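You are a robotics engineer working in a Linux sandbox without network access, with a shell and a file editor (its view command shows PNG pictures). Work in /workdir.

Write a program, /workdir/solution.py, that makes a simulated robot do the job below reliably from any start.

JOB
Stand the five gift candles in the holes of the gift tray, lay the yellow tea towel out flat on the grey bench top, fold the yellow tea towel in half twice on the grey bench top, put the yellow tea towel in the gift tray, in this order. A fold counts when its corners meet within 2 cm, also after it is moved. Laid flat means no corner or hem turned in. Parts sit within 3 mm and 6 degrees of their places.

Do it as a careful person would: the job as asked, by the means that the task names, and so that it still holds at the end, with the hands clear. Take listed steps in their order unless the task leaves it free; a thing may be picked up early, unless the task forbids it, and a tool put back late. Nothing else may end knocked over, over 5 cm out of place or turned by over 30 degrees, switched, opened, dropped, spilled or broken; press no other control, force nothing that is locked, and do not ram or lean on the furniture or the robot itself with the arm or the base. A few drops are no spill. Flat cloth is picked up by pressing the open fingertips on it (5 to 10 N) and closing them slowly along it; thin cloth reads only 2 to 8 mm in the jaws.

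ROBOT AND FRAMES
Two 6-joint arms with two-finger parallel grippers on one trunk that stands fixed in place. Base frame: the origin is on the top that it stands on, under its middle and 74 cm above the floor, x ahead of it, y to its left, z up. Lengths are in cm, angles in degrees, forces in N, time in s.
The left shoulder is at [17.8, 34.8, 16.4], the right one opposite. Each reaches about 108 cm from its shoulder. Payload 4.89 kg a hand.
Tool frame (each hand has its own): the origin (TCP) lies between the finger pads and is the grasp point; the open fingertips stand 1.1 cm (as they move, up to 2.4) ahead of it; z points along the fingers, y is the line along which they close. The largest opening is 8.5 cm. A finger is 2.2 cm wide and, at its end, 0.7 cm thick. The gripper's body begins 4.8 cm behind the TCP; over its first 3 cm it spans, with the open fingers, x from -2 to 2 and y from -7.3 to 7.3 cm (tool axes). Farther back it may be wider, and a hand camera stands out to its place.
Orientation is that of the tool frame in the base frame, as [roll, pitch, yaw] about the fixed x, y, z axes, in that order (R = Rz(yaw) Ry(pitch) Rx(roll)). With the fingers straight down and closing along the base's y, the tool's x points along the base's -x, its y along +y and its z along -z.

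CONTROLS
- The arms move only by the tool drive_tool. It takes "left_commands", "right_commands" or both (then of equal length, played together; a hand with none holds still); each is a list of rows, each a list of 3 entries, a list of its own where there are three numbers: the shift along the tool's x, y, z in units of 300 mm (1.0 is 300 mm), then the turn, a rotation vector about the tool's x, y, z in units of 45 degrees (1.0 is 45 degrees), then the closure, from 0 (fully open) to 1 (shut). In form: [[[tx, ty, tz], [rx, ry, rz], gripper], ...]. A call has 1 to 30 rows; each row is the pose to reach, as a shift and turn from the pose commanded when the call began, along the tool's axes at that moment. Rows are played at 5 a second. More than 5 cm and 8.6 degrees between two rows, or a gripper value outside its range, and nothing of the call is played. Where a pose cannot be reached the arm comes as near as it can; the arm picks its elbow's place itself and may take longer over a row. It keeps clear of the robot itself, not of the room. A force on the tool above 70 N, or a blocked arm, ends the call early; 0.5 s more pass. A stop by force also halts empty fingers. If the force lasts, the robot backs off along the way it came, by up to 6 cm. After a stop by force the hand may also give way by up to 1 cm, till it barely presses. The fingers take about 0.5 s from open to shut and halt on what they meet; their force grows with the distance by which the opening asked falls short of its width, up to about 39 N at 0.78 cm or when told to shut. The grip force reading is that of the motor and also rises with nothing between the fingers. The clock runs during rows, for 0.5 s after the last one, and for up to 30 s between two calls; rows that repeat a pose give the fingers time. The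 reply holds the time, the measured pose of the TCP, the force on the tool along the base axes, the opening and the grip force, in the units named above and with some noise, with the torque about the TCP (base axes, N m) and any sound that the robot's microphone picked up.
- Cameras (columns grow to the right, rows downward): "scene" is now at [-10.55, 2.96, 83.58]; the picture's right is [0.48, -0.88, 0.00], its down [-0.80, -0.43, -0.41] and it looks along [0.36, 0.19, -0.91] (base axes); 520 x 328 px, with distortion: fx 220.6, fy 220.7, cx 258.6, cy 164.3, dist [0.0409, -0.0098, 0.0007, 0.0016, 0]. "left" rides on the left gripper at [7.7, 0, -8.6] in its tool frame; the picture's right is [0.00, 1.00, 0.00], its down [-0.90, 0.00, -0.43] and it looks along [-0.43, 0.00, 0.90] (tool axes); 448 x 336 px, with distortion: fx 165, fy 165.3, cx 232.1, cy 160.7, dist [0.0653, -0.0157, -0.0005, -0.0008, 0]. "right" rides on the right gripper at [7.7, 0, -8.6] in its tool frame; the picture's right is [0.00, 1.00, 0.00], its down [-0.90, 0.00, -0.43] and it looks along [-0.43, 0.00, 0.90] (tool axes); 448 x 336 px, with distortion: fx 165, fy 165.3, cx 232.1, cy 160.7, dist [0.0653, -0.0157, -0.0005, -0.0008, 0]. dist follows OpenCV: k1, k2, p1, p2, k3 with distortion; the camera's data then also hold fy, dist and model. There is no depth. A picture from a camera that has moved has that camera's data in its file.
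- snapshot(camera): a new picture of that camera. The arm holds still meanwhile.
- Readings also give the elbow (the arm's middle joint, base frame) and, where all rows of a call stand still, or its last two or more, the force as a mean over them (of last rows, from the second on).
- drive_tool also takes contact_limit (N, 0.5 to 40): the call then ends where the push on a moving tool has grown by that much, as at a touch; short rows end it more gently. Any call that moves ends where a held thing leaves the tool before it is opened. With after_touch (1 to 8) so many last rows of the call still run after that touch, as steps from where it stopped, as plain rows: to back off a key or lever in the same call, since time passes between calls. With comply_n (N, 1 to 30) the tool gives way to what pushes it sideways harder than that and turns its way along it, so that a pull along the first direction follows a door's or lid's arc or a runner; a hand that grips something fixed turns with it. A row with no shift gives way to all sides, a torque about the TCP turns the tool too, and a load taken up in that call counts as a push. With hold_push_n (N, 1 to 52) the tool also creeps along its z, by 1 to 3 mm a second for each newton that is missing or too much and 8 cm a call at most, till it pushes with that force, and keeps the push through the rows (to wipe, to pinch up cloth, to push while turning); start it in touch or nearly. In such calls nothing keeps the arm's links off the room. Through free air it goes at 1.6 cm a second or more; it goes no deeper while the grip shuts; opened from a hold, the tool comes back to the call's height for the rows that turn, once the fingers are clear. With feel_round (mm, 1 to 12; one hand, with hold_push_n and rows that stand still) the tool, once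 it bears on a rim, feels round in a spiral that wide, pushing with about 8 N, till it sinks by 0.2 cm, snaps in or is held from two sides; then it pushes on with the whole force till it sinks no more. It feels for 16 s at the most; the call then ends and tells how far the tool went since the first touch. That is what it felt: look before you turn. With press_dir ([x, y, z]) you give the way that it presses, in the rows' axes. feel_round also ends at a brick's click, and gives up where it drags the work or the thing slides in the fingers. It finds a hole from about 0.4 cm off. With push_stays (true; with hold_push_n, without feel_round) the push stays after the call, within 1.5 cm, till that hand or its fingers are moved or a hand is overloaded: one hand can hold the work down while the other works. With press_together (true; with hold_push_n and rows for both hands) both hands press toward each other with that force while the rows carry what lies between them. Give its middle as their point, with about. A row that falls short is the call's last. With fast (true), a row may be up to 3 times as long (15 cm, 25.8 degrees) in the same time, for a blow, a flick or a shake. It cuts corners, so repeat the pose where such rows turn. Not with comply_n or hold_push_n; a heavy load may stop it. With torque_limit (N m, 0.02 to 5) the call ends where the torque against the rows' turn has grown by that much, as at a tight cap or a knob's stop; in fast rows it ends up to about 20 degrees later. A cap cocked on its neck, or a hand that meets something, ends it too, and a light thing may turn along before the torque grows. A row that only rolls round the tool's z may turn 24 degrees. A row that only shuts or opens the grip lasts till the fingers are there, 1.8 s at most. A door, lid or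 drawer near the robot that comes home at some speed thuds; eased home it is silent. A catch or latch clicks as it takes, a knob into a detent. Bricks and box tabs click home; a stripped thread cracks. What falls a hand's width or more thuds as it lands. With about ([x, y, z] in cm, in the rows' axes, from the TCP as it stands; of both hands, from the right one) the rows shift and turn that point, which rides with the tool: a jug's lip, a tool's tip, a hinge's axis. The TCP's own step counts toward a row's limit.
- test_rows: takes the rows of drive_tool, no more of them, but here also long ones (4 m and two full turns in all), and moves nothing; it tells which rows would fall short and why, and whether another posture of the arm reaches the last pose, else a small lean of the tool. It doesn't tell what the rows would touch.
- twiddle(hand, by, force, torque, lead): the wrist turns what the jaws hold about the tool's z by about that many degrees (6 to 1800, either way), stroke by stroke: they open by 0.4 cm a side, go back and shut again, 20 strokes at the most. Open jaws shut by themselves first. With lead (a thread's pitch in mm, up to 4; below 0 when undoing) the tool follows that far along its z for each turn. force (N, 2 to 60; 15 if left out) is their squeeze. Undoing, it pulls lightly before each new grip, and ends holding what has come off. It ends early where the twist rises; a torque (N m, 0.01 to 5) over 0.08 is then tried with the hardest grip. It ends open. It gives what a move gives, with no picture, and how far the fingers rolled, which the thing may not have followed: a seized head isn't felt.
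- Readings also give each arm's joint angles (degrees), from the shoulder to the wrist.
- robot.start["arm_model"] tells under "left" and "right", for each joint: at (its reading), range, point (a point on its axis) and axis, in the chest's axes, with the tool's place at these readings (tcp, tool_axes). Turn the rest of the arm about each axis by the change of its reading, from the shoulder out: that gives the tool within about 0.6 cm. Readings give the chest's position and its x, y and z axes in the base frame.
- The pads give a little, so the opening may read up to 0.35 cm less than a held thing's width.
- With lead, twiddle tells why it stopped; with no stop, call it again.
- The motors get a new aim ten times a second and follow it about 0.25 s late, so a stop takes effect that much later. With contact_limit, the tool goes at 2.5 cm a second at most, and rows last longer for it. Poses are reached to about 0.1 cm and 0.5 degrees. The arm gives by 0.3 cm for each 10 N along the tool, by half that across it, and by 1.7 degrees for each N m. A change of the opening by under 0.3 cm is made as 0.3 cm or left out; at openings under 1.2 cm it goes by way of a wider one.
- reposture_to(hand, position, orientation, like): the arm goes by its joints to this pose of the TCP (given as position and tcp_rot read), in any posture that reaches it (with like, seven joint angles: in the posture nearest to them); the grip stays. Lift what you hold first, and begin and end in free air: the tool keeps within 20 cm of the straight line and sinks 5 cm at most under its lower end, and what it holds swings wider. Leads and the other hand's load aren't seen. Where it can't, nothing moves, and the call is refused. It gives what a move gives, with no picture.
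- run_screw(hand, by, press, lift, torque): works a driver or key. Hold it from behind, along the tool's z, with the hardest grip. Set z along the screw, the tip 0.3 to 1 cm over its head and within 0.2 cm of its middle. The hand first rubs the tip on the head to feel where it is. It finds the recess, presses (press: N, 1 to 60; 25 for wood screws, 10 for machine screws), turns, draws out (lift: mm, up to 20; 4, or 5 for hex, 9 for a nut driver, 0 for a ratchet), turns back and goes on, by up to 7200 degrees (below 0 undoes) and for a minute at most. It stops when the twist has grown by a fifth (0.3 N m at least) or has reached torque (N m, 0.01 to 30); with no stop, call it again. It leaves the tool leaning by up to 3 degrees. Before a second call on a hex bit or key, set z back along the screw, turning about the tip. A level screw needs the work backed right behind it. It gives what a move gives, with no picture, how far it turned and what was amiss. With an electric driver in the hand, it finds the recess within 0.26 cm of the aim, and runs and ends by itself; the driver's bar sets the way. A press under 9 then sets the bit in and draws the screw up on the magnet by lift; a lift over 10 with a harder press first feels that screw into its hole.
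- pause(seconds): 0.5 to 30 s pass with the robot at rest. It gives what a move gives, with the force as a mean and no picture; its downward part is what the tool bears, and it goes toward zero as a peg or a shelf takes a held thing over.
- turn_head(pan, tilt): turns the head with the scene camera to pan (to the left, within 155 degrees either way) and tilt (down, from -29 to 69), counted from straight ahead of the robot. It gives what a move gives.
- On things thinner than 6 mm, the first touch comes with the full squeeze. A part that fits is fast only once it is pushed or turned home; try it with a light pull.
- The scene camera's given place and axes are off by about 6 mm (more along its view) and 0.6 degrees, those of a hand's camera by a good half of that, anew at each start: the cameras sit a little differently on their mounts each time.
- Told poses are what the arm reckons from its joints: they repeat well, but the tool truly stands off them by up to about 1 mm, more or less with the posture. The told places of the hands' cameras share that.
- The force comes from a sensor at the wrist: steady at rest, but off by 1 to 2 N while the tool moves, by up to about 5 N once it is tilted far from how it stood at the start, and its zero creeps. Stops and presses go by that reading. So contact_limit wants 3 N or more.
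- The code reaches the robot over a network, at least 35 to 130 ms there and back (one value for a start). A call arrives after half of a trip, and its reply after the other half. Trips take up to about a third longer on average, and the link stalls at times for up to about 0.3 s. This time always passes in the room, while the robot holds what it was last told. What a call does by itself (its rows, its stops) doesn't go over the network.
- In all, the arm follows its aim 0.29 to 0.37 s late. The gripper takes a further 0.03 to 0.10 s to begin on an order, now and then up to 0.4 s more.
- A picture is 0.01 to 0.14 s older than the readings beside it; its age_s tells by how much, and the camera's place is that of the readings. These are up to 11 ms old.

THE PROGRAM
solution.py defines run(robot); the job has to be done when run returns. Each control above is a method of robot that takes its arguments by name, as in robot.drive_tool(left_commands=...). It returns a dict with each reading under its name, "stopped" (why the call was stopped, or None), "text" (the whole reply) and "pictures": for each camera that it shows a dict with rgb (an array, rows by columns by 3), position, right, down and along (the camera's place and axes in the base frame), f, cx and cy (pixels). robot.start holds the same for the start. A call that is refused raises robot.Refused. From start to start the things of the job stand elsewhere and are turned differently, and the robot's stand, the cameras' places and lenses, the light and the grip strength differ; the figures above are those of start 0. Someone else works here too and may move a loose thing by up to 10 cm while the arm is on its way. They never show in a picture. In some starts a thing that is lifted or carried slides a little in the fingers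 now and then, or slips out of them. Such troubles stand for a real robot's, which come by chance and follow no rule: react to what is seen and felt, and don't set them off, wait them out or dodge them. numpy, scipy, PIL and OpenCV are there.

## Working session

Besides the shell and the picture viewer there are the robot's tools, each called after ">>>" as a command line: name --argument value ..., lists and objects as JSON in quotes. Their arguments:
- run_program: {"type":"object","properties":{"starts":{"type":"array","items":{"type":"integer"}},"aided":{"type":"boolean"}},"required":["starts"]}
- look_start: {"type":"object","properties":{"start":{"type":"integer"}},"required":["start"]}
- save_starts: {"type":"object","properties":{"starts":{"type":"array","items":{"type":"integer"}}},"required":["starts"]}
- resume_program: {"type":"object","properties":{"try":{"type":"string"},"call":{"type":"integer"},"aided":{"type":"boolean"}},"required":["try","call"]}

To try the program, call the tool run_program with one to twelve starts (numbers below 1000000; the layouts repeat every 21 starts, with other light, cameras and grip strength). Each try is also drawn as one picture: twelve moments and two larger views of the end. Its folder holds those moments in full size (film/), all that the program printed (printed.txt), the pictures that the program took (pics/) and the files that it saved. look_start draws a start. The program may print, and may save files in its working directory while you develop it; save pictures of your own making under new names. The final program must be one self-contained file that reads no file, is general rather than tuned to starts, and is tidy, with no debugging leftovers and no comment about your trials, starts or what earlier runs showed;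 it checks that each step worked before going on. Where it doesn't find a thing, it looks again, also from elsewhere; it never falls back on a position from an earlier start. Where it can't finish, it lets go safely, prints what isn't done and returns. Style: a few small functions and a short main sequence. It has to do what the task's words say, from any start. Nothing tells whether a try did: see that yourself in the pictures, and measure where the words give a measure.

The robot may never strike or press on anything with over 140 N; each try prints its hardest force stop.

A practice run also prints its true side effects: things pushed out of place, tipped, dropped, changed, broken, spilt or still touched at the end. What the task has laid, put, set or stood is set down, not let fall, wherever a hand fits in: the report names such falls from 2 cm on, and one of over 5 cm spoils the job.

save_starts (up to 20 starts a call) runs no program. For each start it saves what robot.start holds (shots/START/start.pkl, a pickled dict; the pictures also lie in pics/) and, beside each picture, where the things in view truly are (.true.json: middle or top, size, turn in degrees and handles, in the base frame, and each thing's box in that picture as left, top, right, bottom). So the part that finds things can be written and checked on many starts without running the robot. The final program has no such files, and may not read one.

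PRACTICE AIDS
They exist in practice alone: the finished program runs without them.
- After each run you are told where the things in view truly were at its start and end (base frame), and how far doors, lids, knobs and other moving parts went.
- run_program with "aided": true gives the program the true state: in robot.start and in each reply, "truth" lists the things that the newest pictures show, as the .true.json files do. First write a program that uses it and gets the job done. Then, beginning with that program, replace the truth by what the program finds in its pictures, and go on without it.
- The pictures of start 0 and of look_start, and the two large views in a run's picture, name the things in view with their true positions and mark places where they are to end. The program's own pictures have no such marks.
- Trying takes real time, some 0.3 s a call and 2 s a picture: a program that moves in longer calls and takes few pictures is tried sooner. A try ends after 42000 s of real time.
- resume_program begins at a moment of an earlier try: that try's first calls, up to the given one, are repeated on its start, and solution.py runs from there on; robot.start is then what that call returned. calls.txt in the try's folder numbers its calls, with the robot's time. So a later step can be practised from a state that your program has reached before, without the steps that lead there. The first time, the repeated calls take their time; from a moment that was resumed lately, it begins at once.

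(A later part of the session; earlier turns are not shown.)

View /workdir/v/a.png

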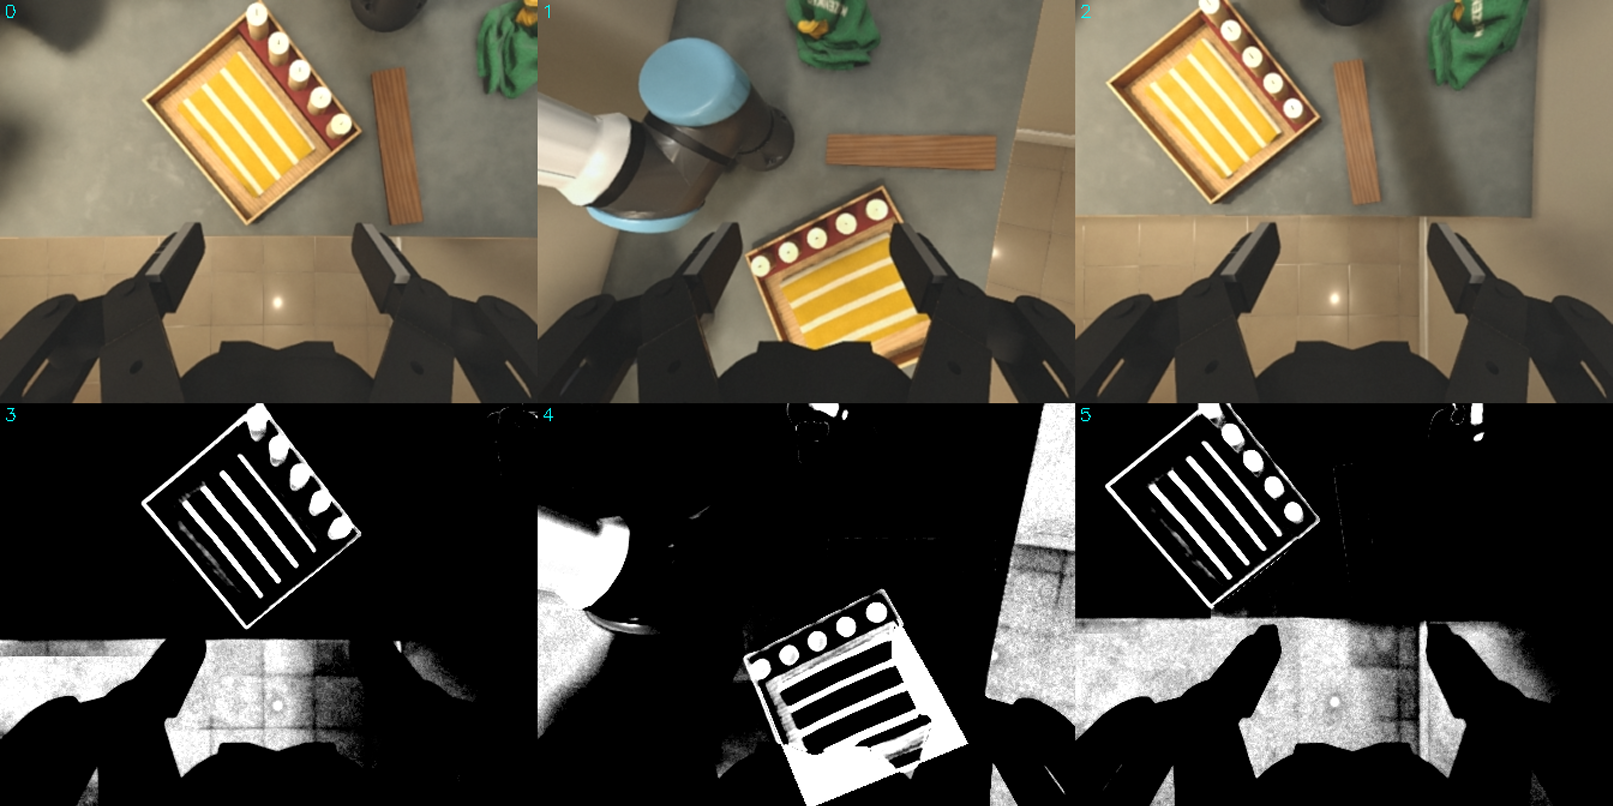

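View /workdir/runs/084_start324/film.png

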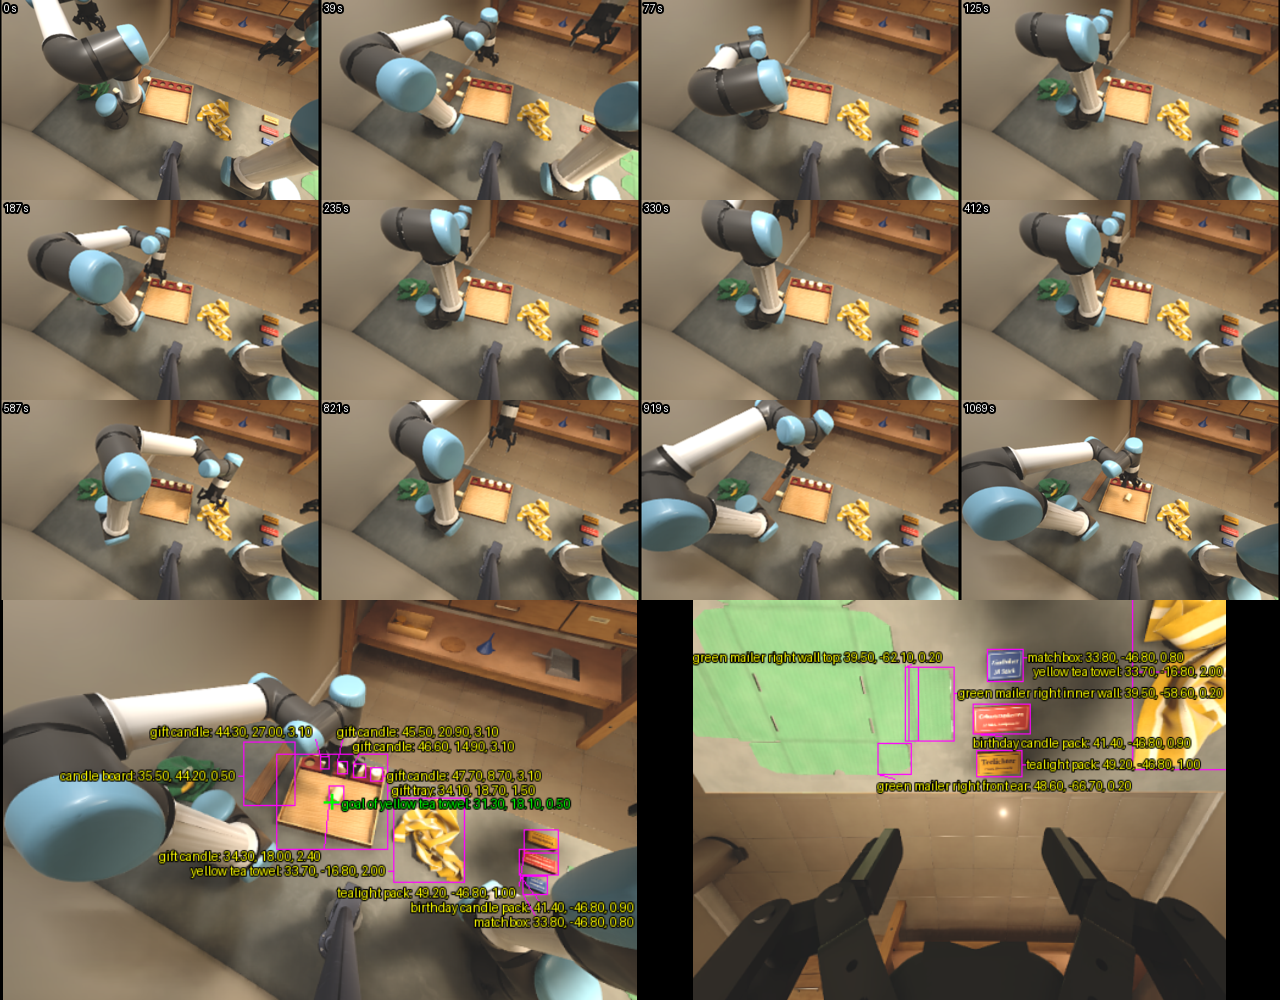

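```bash
cd /workdir; ls; wc -l src/* solution.py; cat src/d_handle.py
```

```text
__pycache__
all.sh
bak
bias.py
cache.py
ck.py
cmp.py
cr.py
crop.py
cw.py
dry.py
ds.py
e1.py
ed.py
endv.py
ev.py
f2.py
f3.py
feat.pkl
feat.py
final.sh
fl.py
hs.py
hs2.py
hs3.py
hs4.py
inter.py
lc.sh
lf.sh
lg.py
lg.sh
lh.py
lq.sh
lt.sh
lv.py
ly.py
m59.py
m67.py
m68.py
m77.py
m82.py
m84.py
mk.sh
mkr.py
mkset.py
mkx.py
mont.py
names.py
off.py
pics
pn.py
po.py
qs.py
reg.py
reg2.py
rp.py
runs
sh2.py
shots
sl.py
sl2.py
sl3.py
solution.py
src
st.py
stages.py
start0
stg.py
surv.py
sv.py
t1.py
t_seg.py
tab.py
tv.py
v
var.py
var2.py
zp.py
   242 src/a_core.py
    67 src/b_vision.py
   127 src/c_tray.py
    18 src/cam.py
   145 src/d_candle.py
   204 src/d_handle.py
    52 src/d_room.py
    74 src/dbg.py
    14 src/e1.py
    24 src/e2.py
    23 src/e3.py
    45 src/e4.py
    27 src/e5.py
   539 src/e_towel.py
    26 src/f_main.py
    28 src/kin.py
    24 src/kin0.py
    59 src/lib0.py
   193 src/old_towel.py
   248 src/old_towel2.py
   307 src/old_towel3.py
   383 src/old_towel4.py
    10 src/tray_stub.py
    19 src/x1.py
    12 src/x10.py
    17 src/x11.py
    13 src/x12.py
    25 src/x2.py
    14 src/x3.py
    22 src/x4.py
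    25 src/x5.py
    15 src/x6.py
     7 src/x7.py
    23 src/x8.py
     7 src/x9.py
    12 src/y1.py
     4 src/y2.py
     3 src/y3.py
    24 src/y4.py
     2 src/y5.py
    19 src/y6.py
    14 src/y7.py
     3 src/y8.py
     2 src/y9.py
  1357 solution.py
  4518 total


# ---------------------------------------------------------------- moving the candles

GRASP_PLAY, RELEASE_PLAY = 2.4, 1.4
# A hold is the slant of the fingers to the candle's axis, and how far from its middle toward the wick they close.
# In the holds BY_ENDS they close on its two end faces, short of the wick.
BY_ENDS = [(90, None), (-90, None)]
HOLDS = [*itertools.product((0, 15, -15), [1.1]), *itertools.product((30, -30, 45, -45, 53, -53), [1.5]),
         *itertools.product((70, -70, 90, -90, 115, -115, 135, -135), (0, 1.4, -1.4)), *BY_ENDS]


def held_width(hold):
    return 2 * (CANDLE_HALF if hold in BY_ENDS else CANDLE_RADIUS)


def hand_points(widths):
    """Points on the gripper, at these openings, and on its camera, in the tool's frame."""
    fingers = [(x, side * (width / 2 + out), finger_reach(width) - back)
               for width in widths for side in (-1, 1) for x in (-1.1, 0, 1.1)
               for out, back in ((0, 0), (0.8, 0), (1, 1.8), (1.7, 3.6), (3.1, 5.1))]
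    sections = [(0, 2, 2, -4.8), (0, 2.2, 7, -7), (0, 3.8, 3, -8.3), (0, 3.8, 3, -10), (0, 4.5, 4, -14),
                (7.7, 1.5, 1, -8.4), (8.3, 2, 4, -9.8)]
    return np.array(fingers + [(x + side * thick, y, z) for x, thick, wide, z in sections
                               for side in (-1, 1) for y in np.linspace(-wide, wide, wide + 2)])


def backed_off(pose):
    return shifted(pose, 7 * unit(UP - tool_axes(pose)[:, 2]))


def best_pose(rig, candle, hold, obstacles, play):
    """The best pose that gives this hold on a candle, and how good it is."""
    level = unit(np.cross(candle.axis + (1e-3, 0, 0), UP))
    easy_yaw = bearing(candle.middle - rig.base["left"]) + 25
    hand = hand_points(held_width(hold) + np.linspace(0, play, 3))
    options = [(-np.inf, None)]
    for across in Rotation.from_rotvec(np.outer(range(0, 360, 12), candle.axis), degrees=True).apply(level):
        along = -heading(hold[0]) @ [candle.axis, np.cross(across, candle.axis)]
        if along[2] > -0.55:
            continue
        if hold in BY_ENDS:
            across, offset = np.sign(hold[0]) * candle.axis, -2.4 * along
        else:
            offset = hold[1] * candle.axis - 1.5 * along
        axes = np.array([np.cross(across, along), across, along]).T
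        pose = pose_from(candle.middle + offset, axes, easy_yaw)
        points = pose[:3] + hand @ axes.T
        clear = min([points[:, 2].min()] + [thing.clearance(points).min() for thing in obstacles])
        room = min(rig.margin("left", pose), rig.margin("left", backed_off(pose))) if clear > 0.1 else 0
        if room > 0.2 and abs(pose[5] - easy_yaw) < 155:
            crowding = np.max(np.minimum(abs(points[:, 1] - 30) - 29, 13 - points[:, 2])).clip(0)
            ease = min(clear, 0.8) + min(room, 3) / 3 - 0.15 * crowding - 2 * abs(across[2]) - 2 * along[2]
            options.append((ease - abs(pose[5] - easy_yaw) / 500, pose))
    return max(options, key=lambda option: option[0])


def best_setting(rig, tray, filled, hold, others, into_hole=True):
    """Where a candle in this hold is best put: in a hole, else upright or else lying on the tray's floor."""
    spots = [tray.points([*FLOOR_MIDDLE, 0])[:2] + shift for shift in ((3, 0), (-3, -4), (-3, 4))]
    candles = others + [standing_in_tray(hole) for hole in tray.holes[filled]]
    if abs(hold[0]) > 60:
        goals = [(-6, Candle(np.r_[xy, TRAY_FLOOR + CANDLE_RADIUS], np.r_[heading(way), 0])) for xy in spots for way in (0, 50)]
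    else:
        goals = [(-3, standing_in_tray(xy)) for xy in spots] + [(0, standing_in_tray(xy)) for xy in tray.holes if into_hole]
    options = [(-np.inf, None, None)]
    for worth, goal in goals:
        if all(other.clearance(goal.middle) > CANDLE_HALF + 0.5 for other in candles):
            ease, pose = best_pose(rig, goal, hold, [tray, *candles], RELEASE_PLAY)
            options.append((worth + ease - 2 * (hold in BY_ENDS), pose, goal))
    return max(options, key=lambda option: option[0])


def plan_grasp(rig, tray, filled, loose, choice, tried):
    """The candle of the choice to move next, its hold and the pose for it; earlier tries count against them."""
    settings = {hold: best_setting(rig, tray, filled, hold, [c for c in loose if c not in choice])[0] for hold in HOLDS}
    obstacles = [tray, *loose, *map(standing_in_tray, tray.holes[filled])]
    options = [(-np.inf, choice[len(tried) % len(choice)], None, None)]
    for candle, hold in itertools.product(choice, HOLDS):
        ease, pose = best_pose(rig, candle, hold, [thing for thing in obstacles if thing is not candle], GRASP_PLAY)
        doubt = sum(1 + 2 * (earlier in (hold, (-hold[0], hold[1]))) for earlier in candle.tries(tried))
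        options.append((ease + settings[hold] - doubt + 20 * min(candle.score, 0.65), candle, hold, pose))
    return max(options, key=lambda option: option[0])[1:]


def survey_holes(rig):
    """The tray, which of its holes are filled, and the pictures that show it."""
    tray, overview = locate_tray(rig)
    pictures = [overview, look_at(rig, "left", (24, 46), 44, -80), look_at(rig, "left", (34, 44), 47)]
    pictures = [with_wax(picture, tray) for picture in pictures]
    from_above = pictures[::2]      # in the view from the side the fingers may hide a hole
    return tray, np.array([is_filled(from_above, hole) for hole in tray.holes]), pictures


def survey_candles(rig, tried):
    """The tray, which of its holes are filled, and the other candles."""
    tray, filled, pictures = survey_holes(rig)
    if not filled.all():
        close = look_at(rig, "left", tray.holes[~filled].mean(0), 30)
        tray = fit_holes(tray, [pictures[0], close], np.flatnonzero(~filled))[0]
    log("# survey", rig.robot.n, rig.state["time"], tray.middle, round(tray.yaw, 1), filled * 1); keep(rig, pictures)  # dbg
    return tray, filled, find_loose(pictures, tray, [standing_in_tray(hole) for hole in tray.holes[filled]], tried)


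def inspect(rig, tray, candle):
    """The candle as seen from close by."""
    pictures = [with_wax(look_at(rig, "left", np.clip(candle.middle[:2], (17, -5), 56) + shift, 26), tray)
                for shift in ((-5, -8), (-5, 8), (6, 0))]
    seen = wick_up(pictures, fit_candle(pictures, tray, candle.middle))
    log_candle(rig, "inspect", candle, seen); keep(rig, pictures)  # dbg
    if seen.score < 0.42:
        raise Failed("the candle is not where it seemed to be")
    return seen


def check_held(rig, hold):
    if abs(rig.width("left") - held_width(hold)) > 0.3:
        raise Failed("the candle is not in the fingers")


def pick_candle(rig, tray, candle, hold, pose):
    travel(rig, {"left": backed_off(pose)}, held_width(hold) + GRASP_PLAY)
    score = candle_scores(with_wax(rig.picture("left"), tray), candle.middle[None], candle.axis[None], 4)[0]
    log("  still there", round(score, 2))  # dbg
    if score < 0.2 * candle.score:
        raise Failed("the candle has been moved")
    if rig.move({"left": pose}, step=0.5, contact_limit=8):
        raise Failed("the way to the candle is blocked")
    rig.move({"left": pose}, 0, least=4, settle=1)
    check_held(rig, hold)
    rig.move({"left": backed_off(pose)}, step=1.5)
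    check_held(rig, hold)


def lower_candle(rig, hold, pose):
    """Lowers the candle till it bears, and feels for the hole if that is on its rim. True if it got down."""
    travel(rig, {"left": shifted(pose, 6.5 * UP)})
    check_held(rig, hold)
    rig.picture("left"); log_candle(rig, "held", Candle(GOAL[0].middle + (rig.pose("left") - pose)[:3], GOAL[0].axis)); pose = shifted(pose, test_offset())  # dbg
    if not rig.move({"left": shifted(pose, 2.2 * UP)}, step=0.5, contact_limit=5):
        rig.move({"left": shifted(pose, -1.5 * UP)}, step=0.15, contact_limit=4)
    log("  above", round(rig.pose("left")[2] - pose[2], 2), rig.state["left_wrist_force"])  # dbg
    for search in ({}, {"feel_round": 6}):
        if 0.85 < rig.pose("left")[2] - pose[2] < 3:
            rig.move({"left": rig.pose("left")}, least=12, hold_push_n=6, press_dir=(-UP @ tool_axes(pose)).tolist(), **search)
            log("  felt", round(rig.pose("left")[2] - pose[2], 2))  # dbg
    return rig.pose("left")[2] - pose[2] < 1.25


def set_candle(rig, tray, filled, hold, others):
    """Puts the candle in a hole; if it won't go in, also after a new look at the tray, on the tray's floor."""
    for into_hole in (True, True, False):
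        _, pose, goal = best_setting(rig, tray, filled, hold, others, into_hole)
        if pose is not None: GOAL[:] = [goal]; log("  goal", goal.middle, pose[3:])  # dbg
        if pose is not None and lower_candle(rig, hold, pose):
            rig.move({"left": rig.pose("left")}, held_width(hold) + RELEASE_PLAY, settle=1)
            rig.move({"left": backed_off(rig.pose("left"))}, step=1.5)
            return
        if into_hole:
            tray = locate_tray(rig)[0]
    raise Failed("the candle does not get down")


def roll_clear(rig, tray, candle):
    """Rolls a candle that the fingers can't get round away from the tray's wall."""
    way = 2 * unit(tray.middle - candle.middle[:2]) * (-1 if tray.distance(candle.middle) else 1)
    pose = rig.stance("left", pose_at(candle.middle[:2] - way / 2, candle.middle[2] + 7, wrap(bearing(way), 180)))
    travel(rig, {"left": shifted(pose, -finger_reach(0) * tool_axes(pose)[:2, 2])}, 0)
    rig.move({"left": shifted(rig.pose("left"), -4 * UP)}, step=0.15, contact_limit=3)
    rig.move({"left": shifted(rig.pose("left"), np.r_[2 * way, -0.1])}, step=0.2, settle=3)
    rig.move({"left": shifted(rig.pose("left"), 4 * UP)}, step=0.5)


def move_a_candle(rig, tray, filled, loose, tried):
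    candle = plan_grasp(rig, tray, filled, loose, loose, tried)[0]
    tried.append((candle.middle, None))
    loose.remove(candle)
    candle = inspect(rig, tray, candle)
    _, hold, pose = plan_grasp(rig, tray, filled, loose, [candle], tried)
    log("  hold", hold, candle.middle, pose)  # dbg
    if hold:
        tried[-1] = candle.middle, hold
        pick_candle(rig, tray, candle, hold, pose)
        set_candle(rig, tray, filled, hold, loose)
    elif len(candle.tries(tried)) > 1:
        roll_clear(rig, tray, candle)


def stand_candles(rig):
    """Fills the tray's holes; gives the tray."""
    tried = []
    park(rig, "right")
    for _ in range(24):
        try:
            tray, filled, loose = survey_candles(rig, tried)
            if filled.all():
                return tray
            if loose:
                move_a_candle(rig, tray, filled, loose, tried)
        except Failed as trouble:
            print("Looking at the candles anew:", trouble)
            log("TROUBLE", trouble)  # dbg
            let_go(rig, "left")
    raise Failed("not all candles stand in their holes")
```

```bash
cd /workdir; cat src/d_candle.py; cat src/f_main.py
```

```text
# ---------------------------------------------------------------- seeing the candles

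CANDLE_RADIUS, CANDLE_HALF = 1.9, 2.6
GLOW = 0.3          # pixels by which a bright edge seems to stand out
RANDOM = np.random.default_rng(0)


class Candle:
    """A candle's middle, its axis toward the wick, and how well the pictures bear that out."""

    def __init__(self, middle, axis, score=0.0):
        self.middle, self.axis, self.score = middle, axis, score
        self.tilt = np.degrees(np.arccos(np.clip(axis[2], -1, 1)))

    def clearance(self, points):
        along = (points - self.middle) @ self.axis
        across = norm(points - self.middle - along[..., None] * self.axis, axis=-1)
        to_wick = np.maximum(across - 1.1, abs(along - CANDLE_HALF) - 1.2)
        return np.minimum(np.maximum(across - CANDLE_RADIUS, abs(along) - CANDLE_HALF), to_wick)

    def tries(self, tried):
        """The holds of the earlier tries at this place."""
        return [hold for place, hold in tried if norm(place - self.middle) < 2]


def with_wax(picture, tray):
    """Adds layers to the picture: its colours against the bench's on a log scale, and how like wax each pixel is."""
    logs = np.log(cv2.GaussianBlur(picture["rgb"], (0, 0), 0.6) + 1.0)
    balanced = logs - np.log(TopView(picture).bench_colour())
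    red, green, blue = np.moveaxis(balanced, -1, 0)
    yellow = green - blue
    cream = yellow + 0.5 * green
    grey = (cream < 0.45) & (red - green < 0.1) & (green < 0.52)
    lamplight = cv2.dilate(cv2.erode(grey * cv2.blur(cream, (3, 3)), disc(17)), np.ones((61, 61))).clip(0.06)
    not_bench, not_board = (cream - lamplight - 0.1) / 0.1, (0.08 - red + green + 0.6 * yellow.clip(0)) / 0.08
    not_yellow, not_green = (0.38 - yellow - 0.25 * green.clip(0)) / 0.1, (logs @ [1, -1, 0] + 0.25) / 0.1
    wax = np.minimum.reduce([not_bench, not_board, not_yellow, not_green])
    in_tray = filled_hull(wax.shape, project(picture, tray.box(FLOOR_MIDDLE, FLOOR_HALF)))
    wood = np.median([0.5, *(red - blue)[in_tray & (green > 0)]])
    wax[in_tray] = ((wood - 0.16 - red + blue) / 0.14)[in_tray]
    wax = np.maximum(wax, (picture["rgb"].min(-1) - 240.0) / 15)    # overexposed wax has lost its colour
    return dict(picture, layers=np.dstack([balanced, np.clip(0.5 + wax, 0, 1)]).astype(np.float32))


def candle_edges(eye, middles, axes, grow):
    """For each cylinder, points on its outline as seen from the eye, then on the near rim of its visible end."""
    radius, half = CANDLE_RADIUS + grow, CANDLE_HALF + grow
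    ahead = np.sum((eye - middles) * axes, -1, keepdims=True)
    across = eye - middles - ahead * axes
    tangent = np.arccos(np.minimum(radius / norm(across, axis=-1, keepdims=True), 1))
    spread, ones = np.linspace(-0.9, 0.9, 10), np.ones((len(middles), 10))
    near_arc, far_arc = tangent * spread, np.pi + (np.pi - tangent) * spread
    angle = np.hstack([tangent * ones, -tangent * ones, near_arc, np.where(abs(ahead) > half, far_arc, near_arc), near_arc])
    along = np.sign(ahead) * np.hstack([half * spread * ones] * 2 + [-half * ones, half * ones, (CANDLE_HALF - grow) * ones])
    around = np.cos(angle)[..., None] * unit(across)[:, None] + np.sin(angle)[..., None] * np.cross(axes, unit(across))[:, None]
    return middles[:, None] + along[..., None] * axes[:, None] + radius * around


def candle_scores(picture, middles, axes, band=1.2):
    eye = picture["position"]
    inside, outside = (sample(picture["layers"], project(picture, candle_edges(eye, middles, axes, grow)))
                       for grow in np.add(GLOW, (-band, band)) * norm(middles[0] - eye) / picture["f"])
    step = np.tanh(norm((inside - outside)[..., :3], axis=-1) / 0.8) * (0.3 + 0.7 * inside[..., 3])
    return (step.mean(1) + (inside - outside)[:, :40, 3].mean(1)) / 2


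def refine(pictures, place, floor, axis, turn):
    """The cylinder near the place whose edges agree best with the pictures; its axis is varied by `turn`."""
    tries = np.r_[place, axis] + RANDOM.normal(size=(400, 6)) * np.r_[0.7, 0.7, 0.7, turn]
    for band in (3.5, 3, 2.5, 2, 1.7, 1.4, 1.4, 1.4):
        tries[:, 3:] = unit(tries[:, 3:])
        tries[:, 2] = tries[:, 2].clip(floor + CANDLE_HALF * abs(tries[:, 5]) + CANDLE_RADIUS * norm(tries[:, 3:5], axis=1))
        scores = np.mean([candle_scores(picture, tries[:, :3], tries[:, 3:], band) for picture in pictures], axis=0)
        best = tries[np.argsort(-scores)[:16]]
        best[:, 3:] *= np.sign(best[:, 3:] @ best[0, 3:])[:, None]
        tries = best.repeat(9, 0) + RANDOM.multivariate_normal(np.zeros(6), 0.7 * np.cov(best.T), 144)
    return Candle(best[:5, :3].mean(0), unit(best[:5, 3:].mean(0)), scores.max())


def fit_candle(pictures, tray, place):
    """The candle near the place: upright, lying or, if that fits clearly better, leaning."""
    in_tray = tray.distance(place) == 0
    fits = [refine(pictures, place, TRAY_FLOOR * in_tray, axis, turn) for axis, turn in ((UP, (0, 0, 0)), (0 * UP, (1, 1, 0)))]
    for plain in fits[:2]:
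        fits.append(refine(pictures, plain.middle, TRAY_FLOOR * in_tray, plain.axis, (0.6, 0.6, 0.6)))
        fits[-1].score -= 0.13 if 7 < fits[-1].tilt < 80 or 100 < fits[-1].tilt < 173 else 1
    FITS[:] = fits  # dbg
    best = max(fits, key=lambda candle: candle.score)
    return Candle(best.middle, best.axis, best.score * (1.5 if in_tray else 1))    # its sides hardly show against wood


def wick_evidence(picture, middle, axis):
    """How plainly a short thin line stands out from this end of the candle."""
    sight = unit(picture["position"] - middle - CANDLE_HALF * axis)
    lines = middle + (CANDLE_HALF + np.linspace(0.3, 1.9, 17))[:, None, None] * axis
    sideways = np.outer(np.linspace(-0.5, 0.5, 11), unit(np.cross(sight, axis)))
    shade = sample(picture["layers"][..., 1], project(picture, lines + sideways))
    steps = np.array([shade[:, 3:-3] - shade[:, :-6], shade[:, 3:-3] - shade[:, 6:]])
    wick, beyond = (np.sqrt(np.median(part, 1).prod(0).max().clip(0)) for part in (steps[:, :6], steps[:, -6:]))
    return max(wick - beyond, 0) * (-0.3 < sight @ axis < 0.87)


def wick_up(pictures, candle):
    """The candle with its axis toward the wick."""
    ends = [sum(wick_evidence(picture, candle.middle, axis) for picture in pictures) + 0.1 * axis[2]
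            for axis in (candle.axis, -candle.axis)]
    WICK[:] = sorted(ends)  # dbg
    return Candle(candle.middle, candle.axis * (1 if ends[0] > ends[1] else -1), candle.score)


def is_filled(pictures, hole):
    """Whether the pictures all show a candle's pale top right above this hole, and together its round rim."""
    rings = np.r_[hole[:2], TRAY_FLOOR + 2 * CANDLE_HALF] + np.multiply.outer((1.3, 2.5), RING)
    top, around = np.stack([sample(picture["layers"][..., 2], project(picture, rings)) for picture in pictures], 1)
    rim = (np.median(top, axis=1, keepdims=True) - around).max(0)
    return np.quantile(top, 0.25, axis=1).min() > 0.25 and np.quantile(rim, 0.1) > 0.15


def standing_in_tray(place):
    return Candle(np.r_[place[:2], TRAY_FLOOR + CANDLE_HALF], UP)


def find_loose(pictures, tray, seated, tried):
    """The candles other than the seated ones."""
    grid = np.moveaxis(np.mgrid[4:BENCH_FRONT:0.5, -15:70:0.5, 2:3.6:0.75], 0, -1).reshape(-1, 510, 3)
    blobs = [np.subtract(*(cv2.GaussianBlur(picture["layers"][..., 3], (0, 0), size) for size in (3, 12))).clip(0)
             for picture in pictures]
    waxy = np.sort([sample(blob, project(picture, grid)) for blob, picture in zip(blobs, pictures)], axis=0)[-2:].prod(0)
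    candles = []
    for _ in range(30):
        if waxy.max() < 0.05:
            break
        seed = grid.reshape(-1, 3)[waxy.argmax()]
        candle = fit_candle(pictures, tray, seed)
        waxy[(norm(grid - seed, axis=-1) < 2.5) | (candle.clearance(grid) < 1.6)] = 0
        if min(tray.clearance(candle.middle), candle.middle[2]) > 1.3 and candle.score > 0.35:
            candles.append(candle)
    loose = []
    for candle in sorted(candles, key=lambda candle: 0.1 * len(candle.tries(tried)) - candle.score):
        if all(norm(candle.middle - other.middle) > 3.2 for other in seated + loose):
            loose.append(candle)
    log("  scores", np.array([c.score for c in loose[:7]]))  # dbg
    return loose[:len(HOLES) - len(seated)]


# ---------------------------------------------------------------- the job

def run(robot):
    rig = Rig(robot)
    rig = make_rig(robot)  # dbg
    to_do = ["stand the candles in the tray", "spread and fold the towel and lay it in the tray"]
    try:
        clear_tray(rig, calibrate(rig))
        log("mount", {h: m.round(3).tolist() for h, m in rig.mount.items()})  # dbg
        home = stand_candles(rig)
        to_do = [to_do[1], "put the tray back"]
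        log("STAGE candles", rig.robot.n)  # dbg
        try:
            pack_towel(rig, slide_tray(rig, out_of_lane(home)))
            to_do.pop(0)
        finally:
            slide_tray(rig, home)
            to_do.pop()
        if not survey_holes(rig)[1].all():
            print("Not done: a candle seems no longer to stand in its hole.")
    except (Failed, robot.Refused) as trouble:
        let_go(rig, *HANDS)
        print(f"Not done: {'; '.join(to_do) or 'the last check'}. Reason: {trouble}")
        log("FAILED", trouble)  # dbg
```

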